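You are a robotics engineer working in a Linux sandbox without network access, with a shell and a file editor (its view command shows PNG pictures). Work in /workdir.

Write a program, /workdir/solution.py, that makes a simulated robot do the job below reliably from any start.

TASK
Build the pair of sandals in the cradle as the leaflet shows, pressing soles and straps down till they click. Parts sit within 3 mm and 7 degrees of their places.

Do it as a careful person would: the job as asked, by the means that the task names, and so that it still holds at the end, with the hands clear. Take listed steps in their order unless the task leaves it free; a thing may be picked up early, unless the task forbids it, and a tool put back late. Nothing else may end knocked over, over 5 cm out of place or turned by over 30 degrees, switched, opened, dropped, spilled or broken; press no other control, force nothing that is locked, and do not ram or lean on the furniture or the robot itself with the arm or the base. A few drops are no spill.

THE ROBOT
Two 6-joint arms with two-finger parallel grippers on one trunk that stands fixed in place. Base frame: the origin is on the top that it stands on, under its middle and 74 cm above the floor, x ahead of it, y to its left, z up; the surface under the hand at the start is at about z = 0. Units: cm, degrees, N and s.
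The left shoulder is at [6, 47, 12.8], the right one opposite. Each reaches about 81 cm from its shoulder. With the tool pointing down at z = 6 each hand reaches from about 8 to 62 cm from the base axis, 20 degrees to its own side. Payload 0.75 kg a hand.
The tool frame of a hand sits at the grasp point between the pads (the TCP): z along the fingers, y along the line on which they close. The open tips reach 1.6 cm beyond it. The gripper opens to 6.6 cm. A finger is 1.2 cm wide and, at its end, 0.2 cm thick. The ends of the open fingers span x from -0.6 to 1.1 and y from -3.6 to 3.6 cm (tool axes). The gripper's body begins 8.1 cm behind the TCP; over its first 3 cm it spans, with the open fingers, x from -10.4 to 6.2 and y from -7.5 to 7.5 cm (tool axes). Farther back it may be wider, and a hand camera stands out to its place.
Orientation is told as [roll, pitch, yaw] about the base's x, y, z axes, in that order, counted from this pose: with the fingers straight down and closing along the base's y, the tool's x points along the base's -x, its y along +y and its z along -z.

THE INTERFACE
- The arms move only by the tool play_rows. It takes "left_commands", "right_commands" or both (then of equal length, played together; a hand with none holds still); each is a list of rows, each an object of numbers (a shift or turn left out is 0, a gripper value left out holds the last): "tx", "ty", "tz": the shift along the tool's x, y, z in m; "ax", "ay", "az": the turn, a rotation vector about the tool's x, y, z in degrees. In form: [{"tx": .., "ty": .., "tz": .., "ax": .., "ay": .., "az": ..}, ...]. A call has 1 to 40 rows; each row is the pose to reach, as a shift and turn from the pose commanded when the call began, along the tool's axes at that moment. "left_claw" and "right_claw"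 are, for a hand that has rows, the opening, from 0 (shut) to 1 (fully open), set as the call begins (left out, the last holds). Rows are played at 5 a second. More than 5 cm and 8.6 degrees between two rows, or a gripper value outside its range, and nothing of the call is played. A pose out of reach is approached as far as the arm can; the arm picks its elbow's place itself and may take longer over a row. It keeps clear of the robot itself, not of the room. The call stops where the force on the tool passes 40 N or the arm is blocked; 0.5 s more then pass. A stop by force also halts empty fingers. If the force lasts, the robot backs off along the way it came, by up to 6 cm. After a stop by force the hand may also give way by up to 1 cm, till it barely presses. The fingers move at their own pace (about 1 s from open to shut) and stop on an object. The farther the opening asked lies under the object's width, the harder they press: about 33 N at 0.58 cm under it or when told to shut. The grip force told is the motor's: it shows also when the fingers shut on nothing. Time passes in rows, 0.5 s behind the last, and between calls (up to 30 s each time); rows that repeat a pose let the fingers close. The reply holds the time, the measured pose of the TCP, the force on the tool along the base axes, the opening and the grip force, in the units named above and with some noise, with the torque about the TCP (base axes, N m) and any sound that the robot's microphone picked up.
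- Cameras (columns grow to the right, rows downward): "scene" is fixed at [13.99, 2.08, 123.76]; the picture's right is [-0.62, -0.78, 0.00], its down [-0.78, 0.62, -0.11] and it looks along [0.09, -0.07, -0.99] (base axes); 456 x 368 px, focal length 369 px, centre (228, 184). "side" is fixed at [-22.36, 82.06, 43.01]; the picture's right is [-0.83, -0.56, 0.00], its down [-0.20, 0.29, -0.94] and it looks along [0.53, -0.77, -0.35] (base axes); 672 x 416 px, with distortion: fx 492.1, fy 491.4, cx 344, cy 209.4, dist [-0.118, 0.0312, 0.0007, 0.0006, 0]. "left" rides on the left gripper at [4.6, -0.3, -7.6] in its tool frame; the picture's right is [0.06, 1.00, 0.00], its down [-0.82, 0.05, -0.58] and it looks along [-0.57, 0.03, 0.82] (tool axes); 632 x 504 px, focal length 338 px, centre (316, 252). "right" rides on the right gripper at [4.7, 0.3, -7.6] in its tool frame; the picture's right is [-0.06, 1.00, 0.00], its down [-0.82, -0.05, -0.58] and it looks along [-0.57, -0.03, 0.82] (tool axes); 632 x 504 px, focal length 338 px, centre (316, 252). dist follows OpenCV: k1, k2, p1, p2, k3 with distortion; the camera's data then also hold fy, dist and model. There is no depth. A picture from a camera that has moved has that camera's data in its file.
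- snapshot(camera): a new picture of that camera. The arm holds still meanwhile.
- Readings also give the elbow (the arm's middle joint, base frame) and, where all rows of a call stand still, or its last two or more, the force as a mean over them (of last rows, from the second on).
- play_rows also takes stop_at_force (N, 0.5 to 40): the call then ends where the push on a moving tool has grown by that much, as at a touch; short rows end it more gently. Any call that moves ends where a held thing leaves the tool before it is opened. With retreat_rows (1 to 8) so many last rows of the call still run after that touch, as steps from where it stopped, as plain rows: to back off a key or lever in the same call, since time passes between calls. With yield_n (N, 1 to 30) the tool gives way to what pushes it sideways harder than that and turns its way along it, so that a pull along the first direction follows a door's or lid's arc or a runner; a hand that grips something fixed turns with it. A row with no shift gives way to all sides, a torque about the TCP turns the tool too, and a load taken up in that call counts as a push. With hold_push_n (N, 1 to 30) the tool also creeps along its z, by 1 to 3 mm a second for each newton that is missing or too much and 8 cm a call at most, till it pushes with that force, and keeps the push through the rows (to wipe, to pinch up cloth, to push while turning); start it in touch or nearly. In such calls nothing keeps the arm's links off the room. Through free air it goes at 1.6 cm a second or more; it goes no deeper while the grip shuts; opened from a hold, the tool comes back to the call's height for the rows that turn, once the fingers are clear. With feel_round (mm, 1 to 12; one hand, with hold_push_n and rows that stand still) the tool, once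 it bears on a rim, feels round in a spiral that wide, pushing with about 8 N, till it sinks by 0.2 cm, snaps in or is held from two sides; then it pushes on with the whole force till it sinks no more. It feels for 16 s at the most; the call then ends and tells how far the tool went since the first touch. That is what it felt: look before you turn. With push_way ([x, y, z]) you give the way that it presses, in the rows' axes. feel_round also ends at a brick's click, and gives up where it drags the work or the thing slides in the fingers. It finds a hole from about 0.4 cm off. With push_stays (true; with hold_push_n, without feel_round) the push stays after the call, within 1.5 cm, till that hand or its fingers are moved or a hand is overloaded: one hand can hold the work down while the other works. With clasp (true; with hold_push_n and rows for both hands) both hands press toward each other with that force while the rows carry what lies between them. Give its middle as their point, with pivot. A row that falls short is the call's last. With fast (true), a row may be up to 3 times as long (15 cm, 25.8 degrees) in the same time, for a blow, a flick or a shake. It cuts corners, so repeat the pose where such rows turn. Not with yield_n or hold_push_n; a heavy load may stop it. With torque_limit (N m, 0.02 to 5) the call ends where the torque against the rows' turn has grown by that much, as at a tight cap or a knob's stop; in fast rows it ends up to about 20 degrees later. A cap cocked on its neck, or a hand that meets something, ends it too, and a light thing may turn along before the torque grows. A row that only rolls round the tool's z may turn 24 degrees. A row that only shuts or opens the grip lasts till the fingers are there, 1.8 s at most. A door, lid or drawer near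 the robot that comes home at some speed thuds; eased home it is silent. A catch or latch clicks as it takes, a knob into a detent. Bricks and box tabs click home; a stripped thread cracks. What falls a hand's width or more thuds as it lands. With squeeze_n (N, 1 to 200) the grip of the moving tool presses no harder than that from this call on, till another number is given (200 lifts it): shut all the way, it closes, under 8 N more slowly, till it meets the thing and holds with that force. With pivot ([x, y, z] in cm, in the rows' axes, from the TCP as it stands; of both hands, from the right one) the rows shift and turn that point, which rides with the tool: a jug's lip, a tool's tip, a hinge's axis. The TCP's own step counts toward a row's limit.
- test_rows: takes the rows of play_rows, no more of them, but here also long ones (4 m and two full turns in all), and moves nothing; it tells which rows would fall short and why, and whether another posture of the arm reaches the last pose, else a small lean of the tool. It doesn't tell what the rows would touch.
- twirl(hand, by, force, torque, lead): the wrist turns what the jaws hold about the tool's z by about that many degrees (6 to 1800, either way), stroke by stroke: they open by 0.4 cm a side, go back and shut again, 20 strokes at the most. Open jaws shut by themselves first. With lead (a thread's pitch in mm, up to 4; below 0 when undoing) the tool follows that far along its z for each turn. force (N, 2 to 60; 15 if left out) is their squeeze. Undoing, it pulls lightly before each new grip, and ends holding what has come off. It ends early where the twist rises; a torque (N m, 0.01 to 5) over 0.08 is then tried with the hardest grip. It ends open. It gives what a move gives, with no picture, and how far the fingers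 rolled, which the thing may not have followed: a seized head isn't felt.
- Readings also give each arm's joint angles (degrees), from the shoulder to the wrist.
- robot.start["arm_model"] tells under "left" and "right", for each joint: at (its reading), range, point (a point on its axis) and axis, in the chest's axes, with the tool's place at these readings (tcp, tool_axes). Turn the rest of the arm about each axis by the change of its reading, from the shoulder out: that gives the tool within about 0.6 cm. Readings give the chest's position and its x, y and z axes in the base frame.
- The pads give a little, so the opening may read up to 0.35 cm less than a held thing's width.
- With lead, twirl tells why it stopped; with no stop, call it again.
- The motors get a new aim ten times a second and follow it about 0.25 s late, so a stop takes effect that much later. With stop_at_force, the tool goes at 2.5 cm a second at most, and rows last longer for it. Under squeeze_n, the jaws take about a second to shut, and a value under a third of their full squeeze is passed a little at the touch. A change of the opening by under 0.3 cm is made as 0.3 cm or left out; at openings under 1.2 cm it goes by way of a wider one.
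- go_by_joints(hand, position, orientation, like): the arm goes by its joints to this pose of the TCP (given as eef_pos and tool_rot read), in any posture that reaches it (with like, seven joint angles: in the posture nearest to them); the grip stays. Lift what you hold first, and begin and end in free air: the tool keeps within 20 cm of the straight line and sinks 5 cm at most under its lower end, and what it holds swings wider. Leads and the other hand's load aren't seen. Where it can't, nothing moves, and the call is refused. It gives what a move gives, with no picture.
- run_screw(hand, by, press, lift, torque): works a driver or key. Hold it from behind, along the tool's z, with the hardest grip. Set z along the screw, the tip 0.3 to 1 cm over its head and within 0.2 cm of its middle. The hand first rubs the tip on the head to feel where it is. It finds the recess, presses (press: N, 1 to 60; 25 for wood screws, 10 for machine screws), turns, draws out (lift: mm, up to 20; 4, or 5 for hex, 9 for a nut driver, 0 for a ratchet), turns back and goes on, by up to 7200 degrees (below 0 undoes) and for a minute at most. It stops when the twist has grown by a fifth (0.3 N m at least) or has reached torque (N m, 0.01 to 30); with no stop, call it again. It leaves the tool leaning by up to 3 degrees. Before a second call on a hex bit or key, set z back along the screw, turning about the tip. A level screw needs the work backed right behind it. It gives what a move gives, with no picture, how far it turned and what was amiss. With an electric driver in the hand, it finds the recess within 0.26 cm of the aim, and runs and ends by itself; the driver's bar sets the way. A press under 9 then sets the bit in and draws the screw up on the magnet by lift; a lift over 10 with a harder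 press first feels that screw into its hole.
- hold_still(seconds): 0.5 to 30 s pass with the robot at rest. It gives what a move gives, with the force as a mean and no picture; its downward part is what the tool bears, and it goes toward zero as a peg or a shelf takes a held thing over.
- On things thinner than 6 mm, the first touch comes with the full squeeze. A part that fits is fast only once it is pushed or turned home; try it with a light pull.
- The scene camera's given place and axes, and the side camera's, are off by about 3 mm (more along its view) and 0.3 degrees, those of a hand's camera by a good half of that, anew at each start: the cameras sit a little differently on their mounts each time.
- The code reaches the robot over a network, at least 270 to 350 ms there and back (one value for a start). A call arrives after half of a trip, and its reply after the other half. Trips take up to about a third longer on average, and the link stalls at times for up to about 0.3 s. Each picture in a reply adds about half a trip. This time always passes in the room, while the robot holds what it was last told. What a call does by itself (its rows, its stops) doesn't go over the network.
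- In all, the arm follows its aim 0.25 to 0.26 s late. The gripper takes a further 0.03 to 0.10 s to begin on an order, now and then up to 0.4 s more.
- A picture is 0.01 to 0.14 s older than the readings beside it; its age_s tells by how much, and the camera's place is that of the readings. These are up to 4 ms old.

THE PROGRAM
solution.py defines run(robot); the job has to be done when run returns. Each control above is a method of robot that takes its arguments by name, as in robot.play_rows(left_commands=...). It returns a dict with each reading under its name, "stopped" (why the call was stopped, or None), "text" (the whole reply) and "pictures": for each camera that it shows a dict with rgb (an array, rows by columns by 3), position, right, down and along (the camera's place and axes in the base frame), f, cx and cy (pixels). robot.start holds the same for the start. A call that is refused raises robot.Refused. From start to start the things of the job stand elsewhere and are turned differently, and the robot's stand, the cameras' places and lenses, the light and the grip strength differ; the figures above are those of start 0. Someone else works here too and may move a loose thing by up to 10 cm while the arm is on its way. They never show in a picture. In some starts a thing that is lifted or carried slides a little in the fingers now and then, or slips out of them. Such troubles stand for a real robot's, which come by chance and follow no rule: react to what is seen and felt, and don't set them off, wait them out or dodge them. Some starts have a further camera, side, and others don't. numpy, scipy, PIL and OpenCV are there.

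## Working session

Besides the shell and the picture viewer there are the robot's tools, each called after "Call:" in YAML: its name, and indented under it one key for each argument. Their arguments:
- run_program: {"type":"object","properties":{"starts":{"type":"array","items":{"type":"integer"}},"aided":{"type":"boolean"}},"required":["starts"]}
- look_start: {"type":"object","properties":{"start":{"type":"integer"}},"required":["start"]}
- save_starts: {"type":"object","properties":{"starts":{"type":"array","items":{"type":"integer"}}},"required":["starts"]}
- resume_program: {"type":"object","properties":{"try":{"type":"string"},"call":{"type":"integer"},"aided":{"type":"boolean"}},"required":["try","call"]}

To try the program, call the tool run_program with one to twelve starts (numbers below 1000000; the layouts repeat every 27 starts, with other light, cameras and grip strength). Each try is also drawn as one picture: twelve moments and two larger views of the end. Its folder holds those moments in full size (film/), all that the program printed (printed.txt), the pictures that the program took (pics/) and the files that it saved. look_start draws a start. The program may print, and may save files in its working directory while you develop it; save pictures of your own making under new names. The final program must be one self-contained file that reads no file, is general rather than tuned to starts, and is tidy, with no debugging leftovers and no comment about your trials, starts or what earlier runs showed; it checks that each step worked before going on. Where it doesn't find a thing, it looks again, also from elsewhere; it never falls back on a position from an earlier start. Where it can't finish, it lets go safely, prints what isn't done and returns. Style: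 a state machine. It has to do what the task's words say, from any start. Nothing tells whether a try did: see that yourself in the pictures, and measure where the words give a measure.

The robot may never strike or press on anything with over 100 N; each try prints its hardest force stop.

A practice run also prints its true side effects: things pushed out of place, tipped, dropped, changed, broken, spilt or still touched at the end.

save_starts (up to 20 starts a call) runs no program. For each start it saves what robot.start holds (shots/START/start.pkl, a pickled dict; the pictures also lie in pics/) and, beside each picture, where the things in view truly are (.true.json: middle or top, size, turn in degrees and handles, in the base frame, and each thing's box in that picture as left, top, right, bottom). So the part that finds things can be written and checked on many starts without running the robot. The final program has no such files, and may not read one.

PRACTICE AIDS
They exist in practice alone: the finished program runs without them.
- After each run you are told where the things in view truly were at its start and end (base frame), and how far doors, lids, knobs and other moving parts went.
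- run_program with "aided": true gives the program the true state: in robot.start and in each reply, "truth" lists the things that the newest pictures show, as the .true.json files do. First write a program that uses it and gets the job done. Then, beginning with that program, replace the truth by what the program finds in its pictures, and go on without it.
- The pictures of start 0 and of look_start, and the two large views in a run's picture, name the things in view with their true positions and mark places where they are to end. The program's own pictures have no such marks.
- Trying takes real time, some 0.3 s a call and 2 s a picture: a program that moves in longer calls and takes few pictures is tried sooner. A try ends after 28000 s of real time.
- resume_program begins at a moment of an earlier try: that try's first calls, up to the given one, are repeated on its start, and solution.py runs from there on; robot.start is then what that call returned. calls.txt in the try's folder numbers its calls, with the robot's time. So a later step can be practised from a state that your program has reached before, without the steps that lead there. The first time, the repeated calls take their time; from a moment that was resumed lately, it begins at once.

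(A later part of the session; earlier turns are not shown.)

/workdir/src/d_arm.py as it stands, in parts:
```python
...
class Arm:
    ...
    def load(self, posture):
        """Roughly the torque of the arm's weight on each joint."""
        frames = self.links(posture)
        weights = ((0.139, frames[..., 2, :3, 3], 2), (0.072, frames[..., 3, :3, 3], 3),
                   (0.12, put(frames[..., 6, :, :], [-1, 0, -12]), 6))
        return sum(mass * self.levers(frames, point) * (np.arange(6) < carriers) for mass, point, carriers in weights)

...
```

View /workdir/runs/033_start125/film.png

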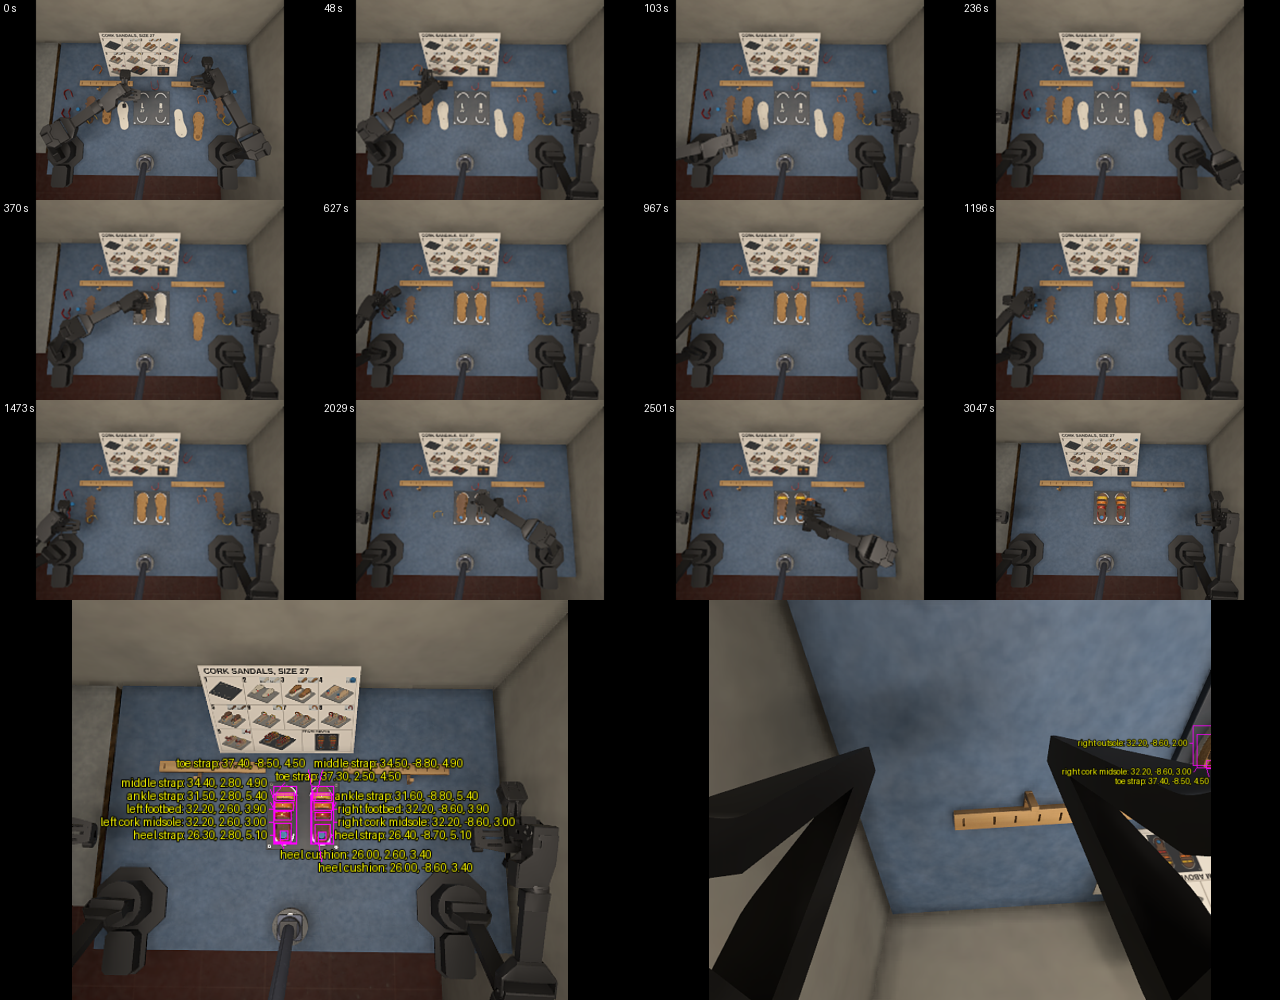

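View /workdir/runs/033_start127/film.png

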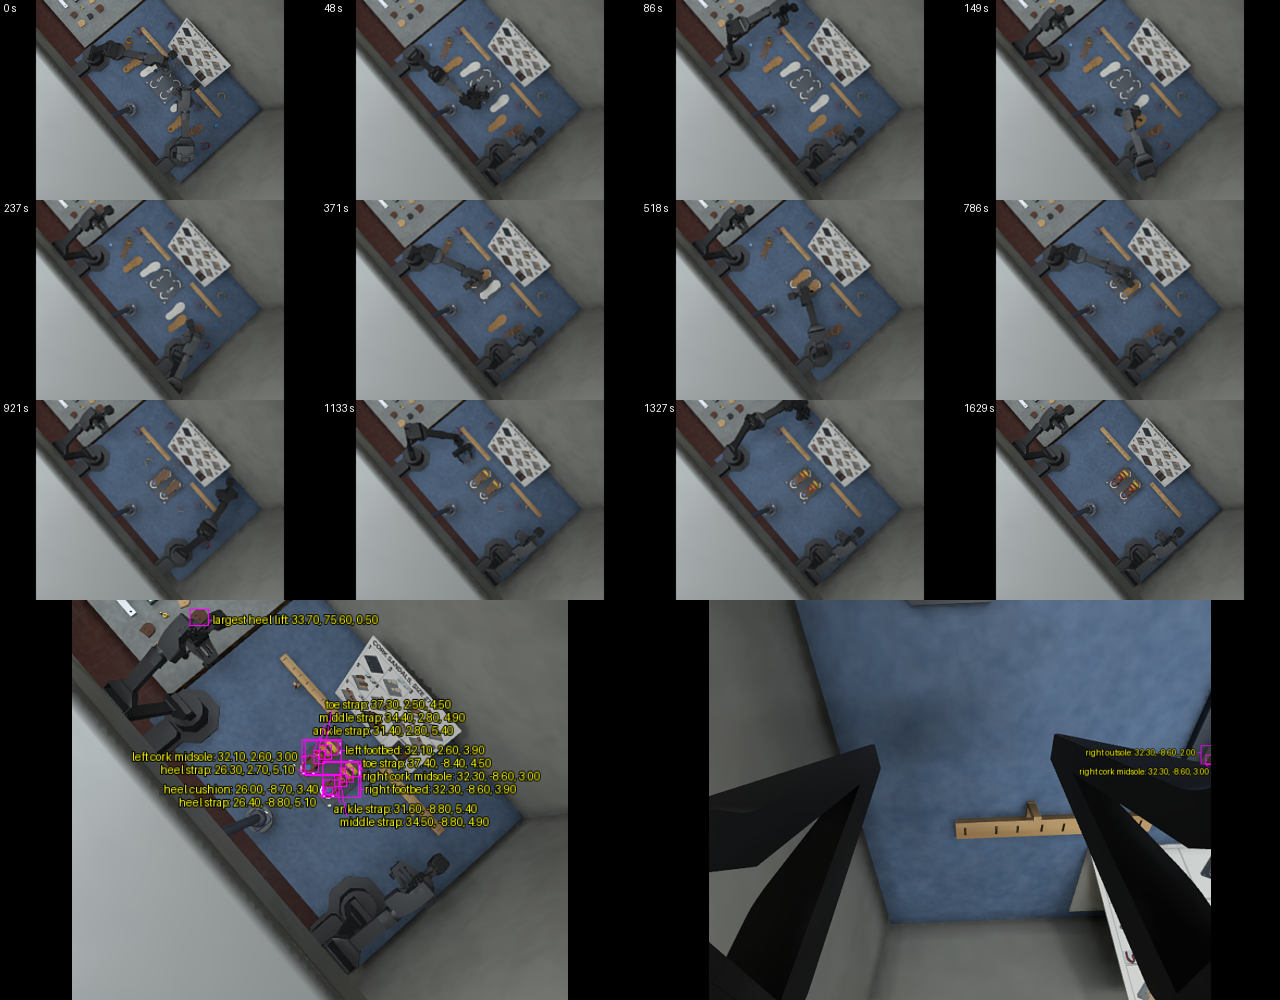

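```bash
cd /workdir && cat src/g_bench.py
```

```text
from f_sight import *
# ------------------------------------------------------- what is on the bench

NEAR, FAR = (5, 3, 2), (12, 8, 5, 3, 2)  # how many pixels to look for an edge, round by round
TILTS = np.r_[spin(X, [-35, 35]), spin(Y, [-35, 35])]  # of a part that leans on something


def share(votes):
    return votes[0] / (votes.sum() + 1e-6)


def fit_share(counts):
    """The share of the edge points that fit; where few show, they count for less."""
    return counts[1] / (counts[0] + 10)


def evidence(view, paint, known):
    """For each pixel: 1 where the paint shows and no known thing accounts for it, -1 where its background shows."""
    table = np.zeros(UNSEEN + 1, "f4")
    table[[CORK, BROWN]] = -0.25 if paint in STRAP_PAINTS else -1
    table[[BENCH, WHITE]], table[GREY], table[paint] = -1, -0.5 * (paint != WHITE), 1
    scores = table[view.paints]
    for thing in known:
        if thing.shape.paint == paint:
            scores[view.silhouette(thing.shape, thing.pose, 2) & (scores > 0)] = 0
    return scores


class Witnesses:
    """The views that best show one spot, asked about a thing of one paint."""

    def __init__(self, views, spot, paint, known, count=6):
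        def worth(view):
            near = view.shows(view.project(spot + grid([-2, 0, 2], [-2, 0, 2], [0.5]))).mean()
            return near * (put(inv(view.camera), spot)[Z] > 3) / norm(view.camera[:3, 3] - spot)

        self.views = sorted((view for view in views if worth(view) > 0.006), key=worth, reverse=True)[:count]
        self.scores = [evidence(view, paint, known) for view in self.views]
        self.distances = [cv2.distanceTransform((view.paints != paint).astype(np.uint8), cv2.DIST_L2, 5)
                          for view in self.views]

    def votes(self, shape, pose):
        """How many square centimetres of the silhouettes speak for the shape being there, and how many against."""
        votes = np.zeros(2)
        for view, scores in zip(self.views, self.scores):
            inside = cv2.erode(view.silhouette(shape, pose).astype(np.uint8), np.ones((2, 2), np.uint8))
            seen = scores[inside > 0] * (put(inv(view.camera) @ pose, shape.middle)[Z] / view.focal) ** 2
            votes += seen.clip(0).sum(), -seen.clip(None, 0).sum()
        return votes

    def contain(self, shape, pose, leaning=False):
        """Moves the shape till it lies within its paint in all the views."""
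        points = shape.edges[::len(shape.edges) // 130 + 1]
        points = points[:, 0] - 0.05 * (points[:, 2] + points[:, 3])
        backs = [inv(view.camera) for view in self.views]

        def misses(step):
            placed, errors, weights = nudged(pose, step, shape.middle), [], []
            for view, back, scores, distances in zip(self.views, backs, self.scores, self.distances):
                seen = put(back @ placed, points)
                pixels = view.pixels(seen).astype("f4")[None]
                errors.append(cv2.remap(distances, pixels, None, cv2.INTER_LINEAR)[0] * seen[:, Z] / view.focal)
                weights.append(cv2.remap(scores, pixels, None, cv2.INTER_NEAREST)[0] != 0)
            return np.concatenate(errors), 60.0 * np.concatenate(weights)

        step, lean = np.zeros(6), 15 if leaning or shape.paint in STRAP_PAINTS else 0.5
        for scale in (4, 1.5, 0.6, 0.3):
            step = settle(misses, step, np.array([2, 2, 1 if len(self.views) > 1 else 0.1, lean, lean, 25]), scale, 2)
        return nudged(pose, step, shape.middle)


def trace(views, shape, pose, others, slack, reaches):
    """Lays the edges of a shape on those in the views. Returns its pose and how many edge points show and fit."""
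    backs = [inv(view.camera) for view in views]

    def scenes(step):
        placed = nudged(pose, step, shape.middle)
        return [[(shape, back @ placed), *((other.shape, back @ other.pose) for other in others)] for back in backs]

    step, counts = align(views, scenes, slack, reaches, fitted=1)
    return nudged(pose, step, shape.middle), counts.sum(0)


def trace_lying(views, part, others, reaches):
    """Like trace, but the part is taken to lean on something only if that fits clearly better."""
    steady = trace(views, part.shape, part.settled, others, (0.4, 0.4, 0.15, 0.1, 0.1, 6), reaches)
    if fit_share(steady[1]) > 0.8:
        return steady
    leaning = trace(views, part.shape, part.pose, others, (0.4, 0.4, 0.3, 5, 5, 6), reaches)
    return leaning if fit_share(leaning[1]) > fit_share(steady[1]) + 0.1 else steady


def best_traced(views, parts, others):
    """Of the first few parts that are unlike, the one whose edges fit best, as a left or a right one."""
    rivals = []
    for part in parts:
        alike = any(rival.kind is part.kind and np.abs(rival.offsets_from(part.pose)).max() < 0.6 for rival in rivals)
        if len(rivals) < 3 and not alike:
            part.fits = part.fits or {side: trace_lying(views, replace(part, shape=shape), others, (6, 4, 3, 2, 2))
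                                      for side, shape in part.kind.shapes.items() if part.kind.handed or side > 0}
            part.take_side(max(part.fits, key=lambda side: part.fits[side][1][1]))
            rivals.append(part)
    fitting = [part for part in rivals if part.fit > 0.5]
    return max(fitting, key=lambda part: part.fit * part.weight ** 0.5, default=None)


class Bench:
    """Where the fixtures, the loose parts and the parts that are built in are."""

    def __init__(self, fixtures):
        self.cradle, *self.racks, self.leaflet = fixtures
        self.loose, self.built = [], []
        self.fumbles = []  # the tool's poses in which it failed to take a part
        self.room = room_heights(self.cradle, self.leaflet)

    @property
    def things(self):
        return [self.cradle, *self.racks, *self.built, *self.loose]

    def goal(self, kind, side):
        return self.cradle.pose @ seat(side) @ kind.offset(side)

    def spots(self, around=None, radius=np.inf):
        """Points of the bench on which a part could lie."""
        steps = [np.arange(low + 1, high, 3.0) for low, high in zip(BENCH_FROM, BENCH_TO)]
        spots = put(self.cradle.pose, level(grid(*steps), 0))
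        spots = spots[(widen(self.room, 1, 0)[cells_of(spots)] == 0) & (spots[:, X] > -4)]
        if around is None:
            return spots
        return spots[norm(spots[:, None, :2] - np.array(around)[:, :2], axis=2).min(1) < radius]

    def side_for(self, part):
        """The sandal that a loose part is best built into."""
        done = [other.side for other in self.of(part.kind, self.built)]
        twins = [other for other in self.of(part.kind, self.loose) if other is not part]
        if part.kind.handed or done:
            return -done[0] if done else part.side
        return 1 if part.middle[Y] > (twins[0] if twins else self.cradle).middle[Y] else -1

    def obstacles(self, arm, *without, floor=0):
        return Obstacles(arm, self.room, [thing for thing in self.things if thing not in without], floor)

    def over(self, thing, depth):
        """The loose parts that lie over a thing, or no more than this depth below its top."""
        top = height_map(thing.cloud, np.nan)
        return [part for part in self.loose if part is not thing and norm(part.middle - thing.middle) < 18
                and (height_map(part.cloud, np.nan, np.fmin) > top - depth).sum() > 2]

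    def near(self, spot, reach, but=None):
        return [thing for thing in self.things if thing is not but
                and norm(put(thing.pose, thing.shape.cloud[::9]) - spot, axis=1).min() < reach]

    def loose_near(self, pose):
        return [part for part in self.loose if norm(part.middle - pose[:3, 3]) < 20]

    def holds(self, points, margin=0.0):
        local = put(inv(self.cradle.pose), points)[..., :2]
        return ((local > BENCH_FROM - margin) & (local < BENCH_TO + margin)).all(-1)

    def read(self, view):
        """Labels the view's paints, leaving out what is not on the bench."""
        view.find_paints(view.arm.tint)
        rows, columns = view.paints.shape
        coarse = grid(np.arange(0.5, rows, 2), np.arange(0.5, columns, 2))[:, ::-1]
        beyond = ~self.holds(view.spot(coarse, 0), -0.4).reshape((rows + 1) // 2, -1).repeat(2, 0).repeat(2, 1)
        view.paints[beyond[:rows, :columns] | view.blocked | view.silhouette(LEAFLET, self.leaflet.pose, 4)] = UNSEEN

    def blobs(self, views, paint, least):
        """The patches of a paint, the largest first, each with its view, its pixels and its area."""
        found = []
        for view in views:
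            mask = cv2.morphologyEx((view.paints == paint).astype(np.uint8), cv2.MORPH_OPEN, np.ones((2, 2), np.uint8))
            for thing in self.things:
                if thing.shape.paint == paint:
                    mask[view.silhouette(thing.shape, thing.pose, 4)] = 0
            _, labels, stats, centres = cv2.connectedComponentsWithStats(mask)
            for k in np.flatnonzero(stats[1:, cv2.CC_STAT_AREA] > 60) + 1:
                depth = put(inv(view.camera), view.spot(centres[k], 0.8))[Z]
                area = stats[k, cv2.CC_STAT_AREA] * (depth / view.focal) ** 2
                if area > least and norm(view.spot(centres[k], 0.8) - view.camera[:3, 3]) < 58:
                    found.append((area / depth, view, np.argwhere(labels == k)[:, ::-1]))
        return [item[1:] for item in sorted(found, key=lambda item: -item[0])]

    def guesses(self, view, pixels, kinds, tilts):
        """The kinds and poses that could make a patch, the most likely first."""
        under = [put(thing.pose, thing.shape.corners)[:, Z].max() for thing in (self.cradle, *self.built)
                 if thing.shape.paint in (GREY, WHITE, CORK, BROWN)
                 and view.covered(pixels, thing.shape, thing.pose) > 0.3]
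        spot = view.spot(pixels.mean(0), max(under, default=0) + 0.8) - [0, 0, 0.8]
        scores, found = evidence(view, kinds[0].paint, self.things), []
        for kind in kinds:
            shape, (cell, pace) = kind.shapes[1], (0.3, 6) if kind.handed else (0.16, 12)
            for rest in resting(shape, *[tilt @ turn for turn in kind.rests for tilt in tilts]):
                matches = view.search(scores, shape, spin(Z, np.arange(0, 360, pace)) @ rest, spot,
                                      0.5 * np.ptp(shape.corners, axis=0).max(), cell)
                other = next(match for match in matches if apart(match[2], matches[0][2])[1] > 80)
                found += [(match[0], kind, match[2]) for match in (matches[0], other)]
        found.sort(key=lambda item: -item[0])
        return [(kind, pose) for strength, kind, pose in found[:8] if strength > 0.55 * found[0][0]]

    def identify(self, views, view, pixels, kinds):
        """The part that makes a patch, if any does."""
        spot = view.spot(pixels.mean(0), 0.8)
        witnesses, found = Witnesses(views, spot, kinds[0].paint, self.things), []
        for tilts in (SAME, TILTS[:2] if kinds[0].handed else TILTS) if witnesses.views else ():
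            for kind, pose in self.guesses(view, pixels, kinds, tilts):
                pose = witnesses.contain(kind.shapes[1], pose, tilts is not SAME)
                votes = witnesses.votes(kind.shapes[1], pose)
                if view.covered(pixels, kind.shapes[1], pose, 3) > 0.3:
                    found.append((share(votes), Thing(kind.shapes[1], pose, kind, weight=votes @ [1, -2])))
            found.sort(key=lambda item: -item[1].weight)
            if not found or found[0][0] < 0.4:
                return None
            if found[0][0] > 0.88 or tilts is not SAME:
                least = 0.7 * found[0][1].weight
                likely = [part for agreement, part in found if agreement > 0.75 and part.weight > least]
                if part := best_traced(witnesses.views, likely, self.near(spot, 14)):
                    return part
        return None

    @property
    def due(self):
        """The kind whose turn it is."""
        return next((kind for kind in KINDS if len(self.of(kind, self.built)) < 2), None)

    def seated_parts(self, views):
        """The parts, not known so far, that show in the places that are to be filled next."""
        found = []
        for side in (1, -1):
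            part = Thing(self.due.shapes[side], raised(self.goal(self.due, side), 0.1), self.due, side, weight=np.inf)
            if not any(norm(other.middle - part.middle) < 2 for other in self.of(self.due, self.things)):
                nearest = Witnesses(views, part.middle, self.due.paint, [], 3).views
                if self.confirm(part, nearest, 0) and self.in_place(part, side, 0.2):
                    found.append(part)
        return found

    def take_stock(self, views):
        """Brings the list of loose parts up to date with what these views show."""
        for view in views:
            self.read(view)
        unseen = []
        for part in list(self.loose):
            votes = Witnesses(views, part.middle, part.kind.paint, []).votes(part.shape, part.pose)
            if votes.sum() < 2:
                unseen.append(part)
            elif share(votes) < 0.6:
                self.loose.remove(part)
        seated = self.seated_parts(views)
        self.loose += seated
        for paint in dict.fromkeys(kind.paint for kind in KINDS):
            kinds = [kind for kind in KINDS if kind.paint == paint and len(self.of(kind, self.built)) < 2]
            new, patience = [part for part in seated if part.kind in kinds], 6
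            for view, pixels in self.blobs(views, paint, 14 if kinds[0].handed else 1.2) if kinds else []:
                known = any(view.covered(pixels, part.shape, part.pose, 4) > 0.6 for part in new)
                if patience and not known:
                    part = self.identify(views, view, pixels, kinds)
                    patience -= not part
                    if part:
                        new.append(part)
                        self.loose.append(part)
            for kind in kinds:
                self.weed(kind, self.of(kind, new), self.of(kind, unseen))

    def weed(self, kind, new, unseen):
        """Keeps no more than a pair of a kind, and of soles a left and a right one."""
        while len(self.of(kind, self.things)) > 2:
            moved = [part for part in unseen if min(norm(part.middle - other.middle) for other in new) < 14]
            extra = moved[0] if moved else min(self.of(kind, self.loose), key=lambda part: part.weight)
            self.loose.remove(extra)
            new, unseen = [part for part in new if part is not extra], [part for part in unseen if part is not extra]
        pair = self.of(kind, self.things)
        new = [part for part in new if part.fits]
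        if kind.handed and new and len(pair) == 2 and pair[0].side == pair[1].side:
            unsure = min(new, key=lambda part: abs(part.fits[1][1][1] - part.fits[-1][1][1]))
            unsure.take_side(-unsure.side)

    @staticmethod
    def of(kind, things):
        return [thing for thing in things if thing.kind is kind]

    def confirm(self, part, views, lenience, searches=(FAR,)):
        """Brings a loose part's pose up to date from close views. Tells if it is still about where it was."""
        others, found = self.near(part.middle, 14, part), []
        witnesses = Witnesses(views, part.middle, part.kind.paint, others)
        for reaches in (*searches, None) if witnesses.views else ():
            start = part if reaches else replace(part, pose=witnesses.contain(part.shape, part.pose, True))
            pose, counts = trace_lying(views, start, others, reaches or FAR)
            fitted, painted = fit_share(counts), share(witnesses.votes(part.shape, pose)) + lenience
            if fitted + lenience > (0.5 if painted > 0.8 and not part.kind.handed else 0.66) and painted > 0.5:
                found.append((fitted, pose))
                if fitted > 0.8 or not part.kind.handed:
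                    break
        if found:
            part.pose = max(found, key=lambda item: item[0])[1]
        return bool(found)

    def register(self, view, side, hiding):
        """Fits the cradle and the sandals, which have some play in it, to a view.

        Returns the motion from where the sandal of this side should be to where this arm finds it.
        """
        back, pivot = inv(view.camera), view.camera[:3, 3] + 14 * view.camera[:3, Z]
        own = [part for part in self.built if part.side == side]
        things = [*own, *(part for part in self.built if part.side != side), self.cradle,
                  *(rack for rack in self.racks if norm(rack.middle - pivot) < 30)]

        def motion(numbers, which, play):
            sandal = self.cradle.pose @ seat(which)
            return nudged(np.eye(4), numbers[:6], pivot) @ sandal @ flat(*play) @ inv(sandal)

        def scenes(numbers):
            motions = {which: motion(numbers, which, play)
                       for which, play in ((side, numbers[6:9]), (-side, numbers[9:]), (0, (0, 0, 0)))}
            return [[*((thing.shape, back @ motions[thing.side] @ thing.pose) for thing in things),
                     *((thing.shape, back @ thing.pose) for thing in hiding)]]

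        slack = [0.15, 0.15, 0.1, 0.25, 0.25, 0.25] + [0.08, 0.08, 0.5] * 2
        numbers, _ = align([view], scenes, slack, (9, 5, 3), fitted=len(things))
        if own:
            scene = scenes(numbers)[0]
            outlines = [view.outline(shape, pose, scene) for shape, pose in scene[:len(own)]]
            points = np.concatenate([put(part.pose, outline[0]) for part, outline in zip(own, outlines)])
            plays = grid(np.linspace(-0.3, 0.3, 15), np.linspace(-0.3, 0.3, 15), np.linspace(-1.5, 1.5, 11))
            scores = view.on_edges(view.slopes(0.8), put(back @ motion(numbers, side, plays.T), points),
                                   np.concatenate([outline[2] for outline in outlines]))
            numbers[6:9] = plays[np.argmax(scores - 10 * norm(plays / slack[6:9], axis=1))]
        numbers, counts = align([view], scenes, slack, (3, 2, 2), numbers, len(things))
        if fit_share(counts[0]) < 0.45:
            raise Trouble("the cradle doesn't look as it should")
        return motion(numbers, side, numbers[6:9])

    def in_place(self, part, side, slack=0.0):
        """Whether a part is where it belongs, or only waits to be pressed home."""
        sideways = 0.55 if len(part.kind.turns) > 2 else 0.3
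        return (np.abs(part.offsets_from(self.goal(part.kind, side))) - slack < [sideways, sideways, 0.42]).all()


def fit_held(view, part, hold, width, others=()):
    """The pose in the tool's axes of the part between the fingers; None if it isn't there."""
    back, shape = inv(view.arm.lens), part.shape
    tool = view.camera @ back
    squash = min((view.arm.reading("opening") + 0.15) / width, 1) if part.kind.soft else 1
    view.find_paints(view.arm.tint)
    scores = evidence(view, part.kind.paint, [])

    def moved(start, numbers):
        return nudged(start, numbers[:6], put(inv(start), PAD))

    def squashed(pose, more=0):
        return pose @ np.diag([1, squash + more, 1, 1])

    def cover(pose):
        return scores[view.silhouette(shape, tool @ squashed(pose)) & ~view.blocked]

    def slid():
        steps = grid(np.linspace(-1.6, 1.6, 5), [0], [-0.5, 0.3, 1.1], [0], np.arange(-48, 49, 8), [0])
        poses = [moved(hold, step * part.kind.distinct) for step in steps]
        return sorted(poses, key=lambda pose: -cover(pose).sum())[:3]

    def fit(start, reaches=(16, 10, 6, 3, 2)):
        def scenes(numbers):
            return [[(shape, back @ squashed(moved(start, numbers), numbers[6])),
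                     *((other.shape, inv(view.camera) @ other.pose) for other in others)]]

        slack = [*np.multiply([0.4, 0.08, 0.3, 2, 8, 2], part.kind.distinct), 0.05 if part.kind.soft else 1e-4]
        numbers, counts = align([view], scenes, slack, reaches, fitted=1)
        pose = moved(start, numbers)
        covered = cover(pose)
        return fit_share(counts[0]) - 0.2 * ((covered > 0).sum() <= 0.25 * len(covered)), covered.sum(), pose

    found = [fit(hold, (4, 3, 2)), fit(hold)]
    if max(quality for quality, _, _ in found) < 0.65:
        found += map(fit, slid())
    most = max(100, *(covered for _, covered, _ in found))
    quality, _, pose = max(found, key=lambda item: item[0] + 0.6 * item[1] / most)
    return pose if quality > 0.45 else None
```

```bash
cd /workdir && cat src/f_sight.py; sed -n 1,211p src/e_kinds.py
```

```text
from e_room import *
# ------------------------------------------------------------------ the bench


def find_fixtures(view):
    """The cradle, the two racks and the leaflet in the overview."""
    view.find_paints(bench_tint([view]))
    yaws = spin(Z, np.arange(-30, 31, 1.5))

    def find(shape, paints, against, spot, reach, least):
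        painted = np.isin(view.paints, paints)
        scores = painted - np.where(view.paints == BENCH, 1, against * ~painted)
        _, fit, pose = view.search(scores.astype("f4"), shape, yaws, np.array(spot, float), reach, 0.4)[0]
        if fit < least:
            raise Trouble("the cradle, a rack or the leaflet doesn't show")
        return Thing(shape, pose)

    cradle = find(CRADLE, [GREY, WHITE], 0, [32, 0, 0], 22, 0.5)
    racks = [find(RACKS[side], [CORK], 0, put(cradle.pose, [15, 28 * side, 0]), 10, 0.2) for side in (1, -1)]
    leaflet = find(LEAFLET, [WHITE], 0.3, put(cradle.pose, [28, 0, 0]), 18, 0.3)
    return [cradle, *racks, find(LEAFLET, [WHITE], 0.3, leaflet.pose[:3, 3], 3, 0.3)]


def aimed(lens, target, distance, heading, slant, roll):
    """Tool poses whose camera looks at the target; slant counts from straight down."""
    camera = shift(*target) @ spin(Z, heading) @ spin(Y, -slant) @ spin(Z, roll + 90) @ DOWN @ shift(z=-distance)
    return camera @ inv(lens)


def spread(postures, count):
    """So many of the postures, as unlike one another as can be."""
    scaled = postures / [10, 20, 30, 30, 25, 50]
    chosen = [norm(scaled - np.median(scaled, 0), axis=1).argmin()]
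    while len(chosen) < count:
        chosen.append(norm(scaled[:, None] - scaled[chosen], axis=2).min(1).argmax())
    return postures[chosen]


def tour(start, postures):
    left = list(postures)
    while left:
        start = left.pop(np.argmin([np.abs((posture - start) * [2, 1, 1, 0.6, 0.6, 0.5]).max() for posture in left]))
        yield start


class Hand(Arm):
    """An arm with its camera."""

    def __init__(self, link, hand):
        super().__init__(link, hand)
        self.told = self.lens = self.tint = self.sample = None

    def mount(self, picture):
        """Finds out how the camera sits, from a picture of the open fingers. Tells how well they fit."""
        self.sample = View(picture)
        self.told = inv(self.nominal(self.posture)) @ self.sample.camera
        self.lens, fit = fit_lens(self.sample, self.told, self.reading("opening"))
        self.mask(self.sample)
        return fit

    def mask(self, view):
        for piece in FINGER:
            for finger in np.split(put(inv(self.lens), fingers(piece, self.reading("opening"))), 2):
                if finger[:, Z].min() > 0.5:
                    view.block(finger)

    def look(self):
        view = View(self.link.call("snapshot", camera=self.hand)["pictures"][self.hand])
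        view.arm, view.posture = self, self.invert(view.camera @ inv(self.told))
        if np.isnan(view.posture).any():
            view.posture = self.posture
        view.camera = self.tool(view.posture) @ self.lens
        self.mask(view)
        return view

    def close_views(self, thing, count, obstacles):
        """Postures, as unlike as can be, from which the camera looks at a thing."""
        ways = grid([22, 32], np.arange(-180, 180, 30), [0, 18, 36], np.arange(-90, 91, 45))
        postures = self.solve(aimed(self.lens, thing.pose[:3, 3], *ways.T))
        postures = postures[(postures[:, 4] > 35) & (np.abs(postures[:, [3, 5]]) < [80, 140]).all(1)]
        postures = postures[obstacles.crowding(postures, 6.6) == 0]
        return spread(postures, count) if len(postures) else []

    def wide_views(self, spots, obstacles, leaflet, height):
        """Postures from which the camera sees each spot twice, as far as it can."""
        out, heading, slant, roll = grid(np.arange(14, 55, 8), np.arange(-110, 111, 12), [0, 20], [-40, 0, 40]).T
        places = shift(*self.shoulder[:2], height) @ spin(Z, heading) @ shift(out)
        postures = self.solve(places @ spin(Y, slant) @ spin(Z, roll) @ DOWN)
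        postures = postures[obstacles.crowding(postures, 6.6) == 0]
        cameras, back = self.tool(postures) @ self.lens, inv(leaflet.pose)
        ahead = put(inv(cameras), spots)
        pixels = self.sample.pixels(ahead)
        central = (np.abs(pixels - self.sample.centre) < [270, 215]).all(-1)
        seen = self.sample.shows(pixels) & central & (norm(ahead, axis=-1) < 48)
        for camera, shown in zip(cameras, seen):
            shown[shown] = ~LEAFLET.hides(put(back, camera[:3, 3]), put(back, spots[shown]))
        chosen, times = [], np.zeros(len(spots), int)
        while True:
            gains = seen @ np.array([1, 0.4, 0])[times.clip(0, 2)]
            for k in chosen:
                gains[norm(cameras[:, :3, 3] - cameras[k, :3, 3], axis=1) < 7] = 0
            if gains.max(initial=0) < 3:
                return postures[chosen]
            chosen.append(gains.argmax())
            times += seen[chosen[-1]]


def landmarks(view, scene):
    """Which shape of the scene shows most, some points of it, their pixels and how far these can be trusted."""
    turn = inv(view.swivel(scene))

    def moved(step):
        return [[(shape, inv(to_pose(step)) @ turn @ pose) for shape, pose in scene]]

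    step, counts = align([view], moved, [2, 2, 2, 4, 4, 4], (14, 10, 7, 4, 2))
    outlines = [view.outline(shape, pose, []) for shape, pose in moved(step)[0]]
    k = np.argmax([len(outline[0]) for outline in outlines])
    return k, outlines[k][0][::20], outlines[k][1][::20], 0.1 * (counts[0, 1] / (counts[0, 0] + 1)) ** 4


def calibrate(arms, close, wide, fixtures):
    """Fits the errors of the arms and the places of the fixtures to close and wide views. Tells if that worked."""
    starts = [thing.pose for thing in fixtures]
    slack = np.r_[np.tile([2] * 6 + [0.04, 0.07] + [0.15] * 3 + [0.3] * 3, 2), np.tile([1, 1, 1.5], len(fixtures))]

    def scenes(numbers, views=close):
        poses = [start @ flat(*step) for start, step in zip(starts, numbers[28:].reshape(-1, 3))]
        errors = dict(zip(arms, numbers[:28].reshape(2, 14)))
        backs = [inv(view.arm.tool(view.posture, errors[view.arm]) @ view.arm.lens) for view in views]
        return [[(thing.shape, back @ pose) for thing, pose in zip(fixtures, poses)] for back in backs]

    def misses(numbers):
        errors = [view.pixels(put(scene[k][1], points)) - pixels
                  for view, scene, (k, points, pixels, _) in zip(close, scenes(numbers), marks)]
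        return np.concatenate(errors).ravel(), np.repeat([mark[3] for mark in marks], [error.size for error in errors])

    guess = np.zeros(len(slack))
    for _ in range(3):
        marks = [landmarks(view, scene) for view, scene in zip(close, scenes(guess))]
        for scale in (60, 20, 6):
            guess = settle(misses, guess, slack, scale, 2)
        guess, counts = align(close, scenes, slack, (6, 3), guess)
        if np.percentile(counts[:, 1] / (counts[:, 0] + 1), 15) > 0.6:
            break
    else:
        return False
    guess, _ = align(close + wide, lambda numbers: scenes(numbers, close + wide), slack, (5, 2), guess)
    for arm, errors in zip(arms, guess[:28].reshape(2, 14)):
        arm.errors = errors
    for thing, step in zip(fixtures, guess[28:].reshape(-1, 3)):
        thing.pose = thing.pose @ flat(*step)
    for view in close + wide:
        view.camera = view.arm.tool(view.posture) @ view.arm.lens
    return True
from c_vision import *
# ------------------------------------------------------------------ the parts


@dataclass
class Pinch:
    """Where the pads can meet a part: the middle between them, with y along the line on which they close."""
    frame: np.ndarray
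    width: float
    slants: range  # of the tool about that line, from the frame's -z
    cost: float = 0
    final: bool = False  # whether the part can be built in from this hold
    tips: float = None  # the height of the fingertips above the part's foot, where that is to be kept
    skews: tuple = (0,)  # of the tool against that line; the part turns by as much when the pads close
    backhand: float = 0  # what it costs more with the hand rolled half round


@dataclass
class Grasp:
    """A pose of the tool in a part's axes, with the opening that it comes with. The fields may be arrays of many."""
    pose: np.ndarray
    width: float
    opening: float
    cost: float
    final: bool
    skew: float

    def __getitem__(self, which):
        return Grasp(*(np.asarray(values)[which] for values in vars(self).values()))

    @property
    def release(self):
        return np.minimum(self.opening, self.width + 1.2)

    @property
    def closed(self):
        """The grasp once the part has settled between the pads."""
        return replace(self, pose=self.pose @ shift(*PAD) @ spin(X, -self.skew) @ shift(*-PAD), skew=0 * self.skew)


def grasps_for(shape, pinches):
    hulls, rows = [ConvexHull(piece).equations for piece in FINGER], []
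    for pinch in pinches:
        for slant, roll, skew in itertools.product(pinch.slants, (0, 180), pinch.skews):
            pose = pinch.frame @ spin(Y, -slant) @ DOWN @ spin(Z, roll) @ spin(X, skew) @ shift(*-PAD)
            if pinch.tips:
                pose = raised(pose, pinch.tips - put(pose, FINGERTIP)[:, Z].min())
            points = put(inv(pose), shape.cloud[::len(shape.cloud) // 700 + 1])
            points[:, Y] = np.abs(points[:, Y])
            from_pad = points - [0, pinch.width / 2 + 0.25 + abs(skew) / 50, 0]
            inside = [(from_pad @ hull[:, :3].T + hull[:, 3]).max(1) < 0 for hull in hulls]
            if not np.any(inside) and points[:, Z].min() > -5.2:
                cost = pinch.cost + abs(skew) / 10 + pinch.backhand * roll / 180
                rows += [(pose, pinch.width, min(pinch.width + room, 6.6), cost + more, pinch.final, skew)
                         for room, more in ((1.8, 0), (0.8, 1.2))]
    return Grasp(*map(np.array, zip(*rows)))


@dataclass(eq=False)
class Kind:
    name: str
    shapes: dict  # by side: 1 is left, -1 right
    pinches: list  # on the left one
    rests: list  # the turns in which it can lie
    turns: np.ndarray  # the turns that leave it the same
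    place: tuple  # where it belongs on the left sandal
    entry: float  # how far above its place it first touches
    stages: list  # the heights above its place at which to feel whether it has caught on an edge
    rub: float  # the radius to rub it round till it finds its way in
    squeeze: float
    presses: list  # the points on which to press it home
    soft: bool = False
    halfway: dict = None  # by cost: further turns to put it down in, on its way to the first of its rests
    distinct: tuple = (1,) * 6  # how well its outline tells each of the six numbers of its pose

    @property
    def paint(self):
        return self.shapes[1].paint

    @property
    def handed(self):
        return self.shapes[1] is not self.shapes[-1]

    @property
    def clicks(self):
        return self.paint not in (WHITE, BLUE)

    @cache
    def grasps(self, side):
        mirror = np.diag([1, side if self.handed else 1, 1, 1])
        pinches = [replace(pinch, frame=mirror @ pinch.frame @ mirror) for pinch in self.pinches]
        return grasps_for(self.shapes[side], pinches)

    def offset(self, side):
        """Where it belongs in the axes of its sandal."""
        return shift(*np.multiply(self.place, [1, side, 1]))


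SAME = np.eye(4)[None]
ALL_ROUND = range(-180, 180, 15)
SOLE_TOP = OUTSOLE + MIDSOLE


def sole(name, make, waists, tips, place, entry, squeeze, top, soft=True):
    pinches = [Pinch(shift(x, y), width, slants, 0.8 * (k > 0) + cost + 10 * more, True, tips + more)
               for k, (x, y, width) in enumerate(waists) for more in (0, 0.2)
               for slants, cost in (([0], 0), ([-14, 14], 0.15), ([-28, 28], 0.6))]
    return Kind(name, {side: make(side) for side in (1, -1)}, pinches, [np.eye(4)], SAME, place, entry, [0], 0.3,
                squeeze, [(x, 0.1, top) for x in (0.7, 3.7, -2.4)], soft)


def cushion():
    pinches = [Pinch(np.eye(4), 2.33, [slant], slant / 50, True, 0.95) for slant in (0, 15, 30, 48)]
    pinches.append(Pinch(shift(z=CUSHION / 2) @ spin(X, 90), CUSHION, [0], 2))
    turns = spin(Z, np.arange(0, 360, 24))
    return Kind("heel cushion", dict.fromkeys((1, -1), make_cushion()), pinches, [np.eye(4), spin(Y, 90)],
                np.r_[turns, turns @ shift(z=CUSHION) @ DOWN], (*POCKET, SOLE_TOP - 0.9), 0.9, [0.55, 0.1], 0.4, 15,
                [(0, 0, CUSHION)], distinct=(1, 1, 0.25, 0.2, 0.2, 1))


def strap(name, shape, pinches, rests, turns, presses, halfway=None):
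    place = (*SLOTS[name][:2], SOLE_TOP - 0.96)
    return Kind(name, dict.fromkeys((1, -1), shape), pinches, rests, turns, place, 0.96 + FOOTBED,
                [1.25, 0.55, 0.05], 0.25, 20, presses, halfway=halfway)


def arched(name, paint, height):
    line, normals = arch(name, 9)
    width = 2 * line[:, 0].max() + 0.26
    pinches = [Pinch(shift(x, 0, height), width, slants, cost + more, True, backhand=1.1)
               for x, cost in ((-0.1, 0), (-0.36, 0.6))
               for slants, more in (([0, 12, 24, 42, 48, 54], 0), ([35, 61], 0.3), ([68], 1))]
    pinches += [Pinch(shift(x, 0, z), width, range(75, 151, 15), 0.5 - x) for x in (-0.1, -0.36) for z in (1.2, 2.2)]
    pinches += [Pinch(shift(-0.2, *point) @ spin(X, np.degrees(np.arctan2(up, out))), 0.28, range(45, 136, 15), 1)
                for point, (out, up) in zip(line[::2], normals[::2])]
    pinches.append(Pinch(shift(z=line[4, 1] - 0.2) @ spin(Z, 90), 1.55, range(-45, 46, 15), 1.5))
    return strap(name, make_arch(name, paint), pinches, [spin(Y, 90), np.eye(4)], spin(Z, [0, 180]),
                 [(0, 0, line[4, 1] + 0.14)])


def heel_strap():
    pinches = [Pinch(shift(z=4.2), 4.31, [slant], abs(slant + 8) / 40, True) for slant in range(-32, 25, 8)]
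    pinches += [Pinch(shift(z=z), 4.31, ALL_ROUND, 0.5) for z in (1.2, 4.4)]
    for y, z in grid([-2.024, 2.024], [1.5, 4.5]):
        pinches += [Pinch(shift(0, y, z), 0.27, ALL_ROUND, 1.5, skews=(0, -12, 12, -24, 24) if z > 4 else (0,)),
                    Pinch(shift(0, y, z) @ spin(Z, 90), 1.34, ALL_ROUND, 1.5)]
    pinches.append(Pinch(shift(LOOP[-1][X], 0, 4.5) @ spin(Z, 90), 0.26, ALL_ROUND, 1.5))
    rests = [spin(Y, -44.5), spin(X, 180), spin(X, 90), spin(X, -90), spin(Y, 90)]
    halfway = {3: spin(Y, -5), 4: spin(Y, -78), 12: spin(Y, -180),
               19: spin(Z, 180) @ spin(Y, 90), 20: spin(Z, 90) @ spin(X, 90), 21: spin(Z, -90) @ spin(X, -90)}
    presses = [(0, y, 5.15) for y in (-2.024, 2.024)]
    return strap("heel strap", make_heel_strap(), pinches, rests, SAME, presses, halfway)


WAISTS = [(-2.37, 0.19, 4.98), (-4.1, 0.13, 5.0), (-0.9, 0.24, 5.16)]
NOTCHES = [(-2.37, 0.19, 4.88), (-0.68, 0.215, 3.61), (-3.95, 0.14, 3.55)]
# In the order of the leaflet.
KINDS = [sole("outsole", make_outsole, WAISTS, 0.18, (0, 0, 0), 0.5, 12, OUTSOLE),
         sole("cork midsole", make_midsole, WAISTS, 0.35, (0, 0, OUTSOLE), 0.75, 25, MIDSOLE, soft=False),
         cushion(),
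         sole("footbed", make_footbed, NOTCHES, 0.15, (0, 0, SOLE_TOP), 0.7, 13, FOOTBED),
         arched("toe strap", YELLOW, 2.65),
         arched("middle strap", ORANGE, 2.9),
         arched("ankle strap", RED, 3.35),
         heel_strap()]


@dataclass(eq=False)
class Thing:
    shape: Shape
    pose: np.ndarray
    kind: Kind = None
    side: int = 0
    fits: dict = None  # by side: the pose, and how many edge points show and fit
    weight: float = 0  # how much speaks for it
    moves: int = 0  # how often it was laid aside

    @property
    def cloud(self):
        return put(self.pose, self.shape.cloud)

    @property
    def middle(self):
        return put(self.pose, self.shape.middle)

    @property
    def grounded(self):
        """Its pose with the foot on the bench, where it was seen about there."""
        lowest = put(self.pose, self.shape.corners)[:, Z].min()
        return raised(self.pose, -lowest) if lowest < 0.4 else self.pose

    @property
    def settled(self):
        """Its pose, turned into the nearest attitude in which it can lie on a level top."""
        ups = (np.array(self.kind.rests)[:, None] @ self.kind.turns)[..., Z, :3].reshape(-1, 3) @ self.pose[:3, :3].T
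        up = ups[ups[:, Z].argmax()]
        turn = unit(np.cross(up, [0, 0, 1])) * np.degrees(np.arccos(min(up[Z], 1)))
        return replace(self, pose=nudged(self.pose, np.r_[0, 0, 0, turn], self.shape.middle)).grounded

    @property
    def fit(self):
        shown, fitting = self.fits[self.side][1]
        return fitting / (shown + 1)

    def offsets_from(self, pose):
        """How far its corners are from where they would lie in a pose, or in one that comes to the same."""
        offsets = put(self.pose, self.shape.corners) - put(pose @ self.kind.turns, self.shape.corners)
        return offsets[norm(offsets, axis=2).max(1).argmin()]

    def take_side(self, side):
        self.side, self.shape, self.pose = side, self.kind.shapes[side], self.fits[side][0]
```

```bash
cd /workdir && python3 - <<'EOF'
import json,glob,os
d='runs/033_start125'
calls={int(l.split()[0]):l.split() for l in open(d+'/calls.txt')}
for f in sorted(glob.glob(d+'/pics/*_left.json'),key=lambda f:int(os.path.basename(f).split('_')[0])):
    n=int(os.path.basename(f).split('_')[0]); j=json.load(open(f))
    if 250<n<480: print(n,j['position'],j['along'])
EOF
sed -n '270,330p' runs/033_start125/calls.txt | tr '\n' ';'
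```

```text
289 [31.77, 37.5, 17.82] [-0.1248, 0.5058, -0.8535]
293 [31.85, 37.56, 12.75] [-0.1313, 0.5152, -0.847]
301 [14.54, 35.5, 25.91] [0.2933, 0.2149, -0.9316]
304 [3.09, 33.09, 26.01] [0.3508, -0.0754, -0.9333]
306 [17.54, 53.99, 25.65] [0.3105, -0.2861, -0.9065]
309 [27.44, 44.7, 17.39] [0.4507, -0.4059, -0.7951]
313 [27.4, 44.77, 12.41] [0.4561, -0.392, -0.7989]
321 [18.31, 39.93, 29.99] [0.1854, 0.308, -0.9332]
323 [11.94, 34.1, 29.8] [0.3283, 0.1469, -0.9331]
325 [17.51, 54.11, 29.62] [0.3084, -0.2886, -0.9064]
328 [29.72, 46.21, 17.3] [0.1557, -0.605, -0.7808]
330 [29.55, 46.51, 17.27] [0.2702, -0.5532, -0.7881]
338 [29.41, 46.67, 12.18] [0.2759, -0.5474, -0.7901]
346 [14.45, 35.64, 32.92] [0.2919, 0.206, -0.934]
348 [17.43, 54.23, 32.71] [0.3099, -0.2948, -0.9039]
352 [34.92, 39.57, 17.77] [-0.4371, 0.319, -0.841]
356 [34.97, 39.8, 12.57] [-0.4425, 0.3198, -0.8377]
365 [14.64, 35.53, 25.86] [0.29, 0.215, -0.9325]
367 [17.46, 54.02, 25.6] [0.3104, -0.284, -0.9072]
371 [33.54, 38.49, 17.7] [-0.253, 0.464, -0.8489]
375 [33.5, 38.68, 12.63] [-0.254, 0.4717, -0.8444]
384 [14.46, 35.64, 29.95] [0.2949, 0.21, -0.9321]
386 [17.49, 54.11, 29.73] [0.3102, -0.2907, -0.9051]
389 [27.11, 42.79, 17.49] [0.5701, -0.101, -0.8154]
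393 [27.1, 42.96, 12.56] [0.5758, -0.0884, -0.8128]
401 [14.53, 35.78, 32.88] [0.2938, 0.2026, -0.9342]
403 [17.5, 54.24, 32.8] [0.3121, -0.2918, -0.9041]
406 [30.67, 43.13, 17.77] [0.0822, -0.3829, -0.9202]
408 [29.67, 47.36, 17.35] [0.3235, -0.5332, -0.7817]
412 [28.92, 47.01, 12.22] [0.3597, -0.4963, -0.7902]
416 [29.31, 46.99, 12.09] [0.3236, -0.5185, -0.7915]
425 [14.51, 35.55, 25.91] [0.2859, 0.2127, -0.9344]
427 [17.46, 54.13, 25.73] [0.3112, -0.288, -0.9056]
430 [35.09, 40.24, 17.52] [-0.3621, 0.3966, -0.8436]
435 [35.39, 40.33, 12.69] [-0.3572, 0.4009, -0.8436]
439 [35.33, 40.15, 12.88] [-0.3567, 0.4047, -0.842]
448 [14.48, 35.61, 29.96] [0.2956, 0.2098, -0.932]
450 [17.42, 54.14, 29.61] [0.3109, -0.2902, -0.9051]
453 [29.84, 47.25, 17.23] [0.3586, -0.5002, -0.7882]
457 [29.7, 47.39, 12.36] [0.3619, -0.4935, -0.7909]
465 [17.29, 54.17, 32.63] [0.3051, -0.2919, -0.9064]
467 [14.43, 35.67, 32.94] [0.2914, 0.2058, -0.9342]
471 [33.6, 35.76, 16.01] [-0.1612, 0.7102, -0.6853]
475 [34.16, 37.45, 11.31] [-0.168, 0.711, -0.6828]
270 632.4 s snapshot;271 635.3 s play_rows;272 638.1 s play_rows;273 640.6 s play_rows;274 642.4 s play_rows;275 643.5 s go_by_joints;276 645.6 s play_rows;277 649.5 s play_rows;278 649.8 s snapshot;279 652.5 s play_rows;280 652.9 s snapshot;281 656.8 s play_rows;282 657.1 s snapshot;283 686.3 s play_rows;284 686.7 s snapshot;285 714.5 s play_rows;286 714.9 s snapshot;287 716.6 s play_rows;288 717.9 s play_rows;289 719.6 s play_rows;290 721.1 s play_rows;291 722.4 s play_rows;292 724.1 s play_rows;293 724.5 s snapshot;294 727.2 s play_rows;295 731.1 s play_rows;296 732.4 s play_rows;297 734.9 s play_rows;298 736.4 s play_rows;299 738.7 s play_rows;300 743.1 s play_rows;301 743.5 s snapshot;302 747.4 s play_rows;303 747.8 s snapshot;304 777.2 s play_rows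;305 780.2 s play_rows;306 780.5 s snapshot;307 782.2 s play_rows;308 783.5 s play_rows;309 785.1 s play_rows;310 785.5 s snapshot;311 788.3 s play_rows;312 792.3 s play_rows;313 793.6 s play_rows;314 796.1 s play_rows;315 797.6 s play_rows;316 799.9 s play_rows;317 804.5 s play_rows;318 806.4 s play_rows;319 806.8 s snapshot;320 810.6 s play_rows;321 811.0 s snapshot;322 842.5 s play_rows;323 844.9 s play_rows;324 845.3 s snapshot;325 847.0 s play_rows;326 848.3 s play_rows;327 850.0 s play_rows;328 850.3 s snapshot;329 853.1 s play_rows;330 857.2 s play_rows;
```

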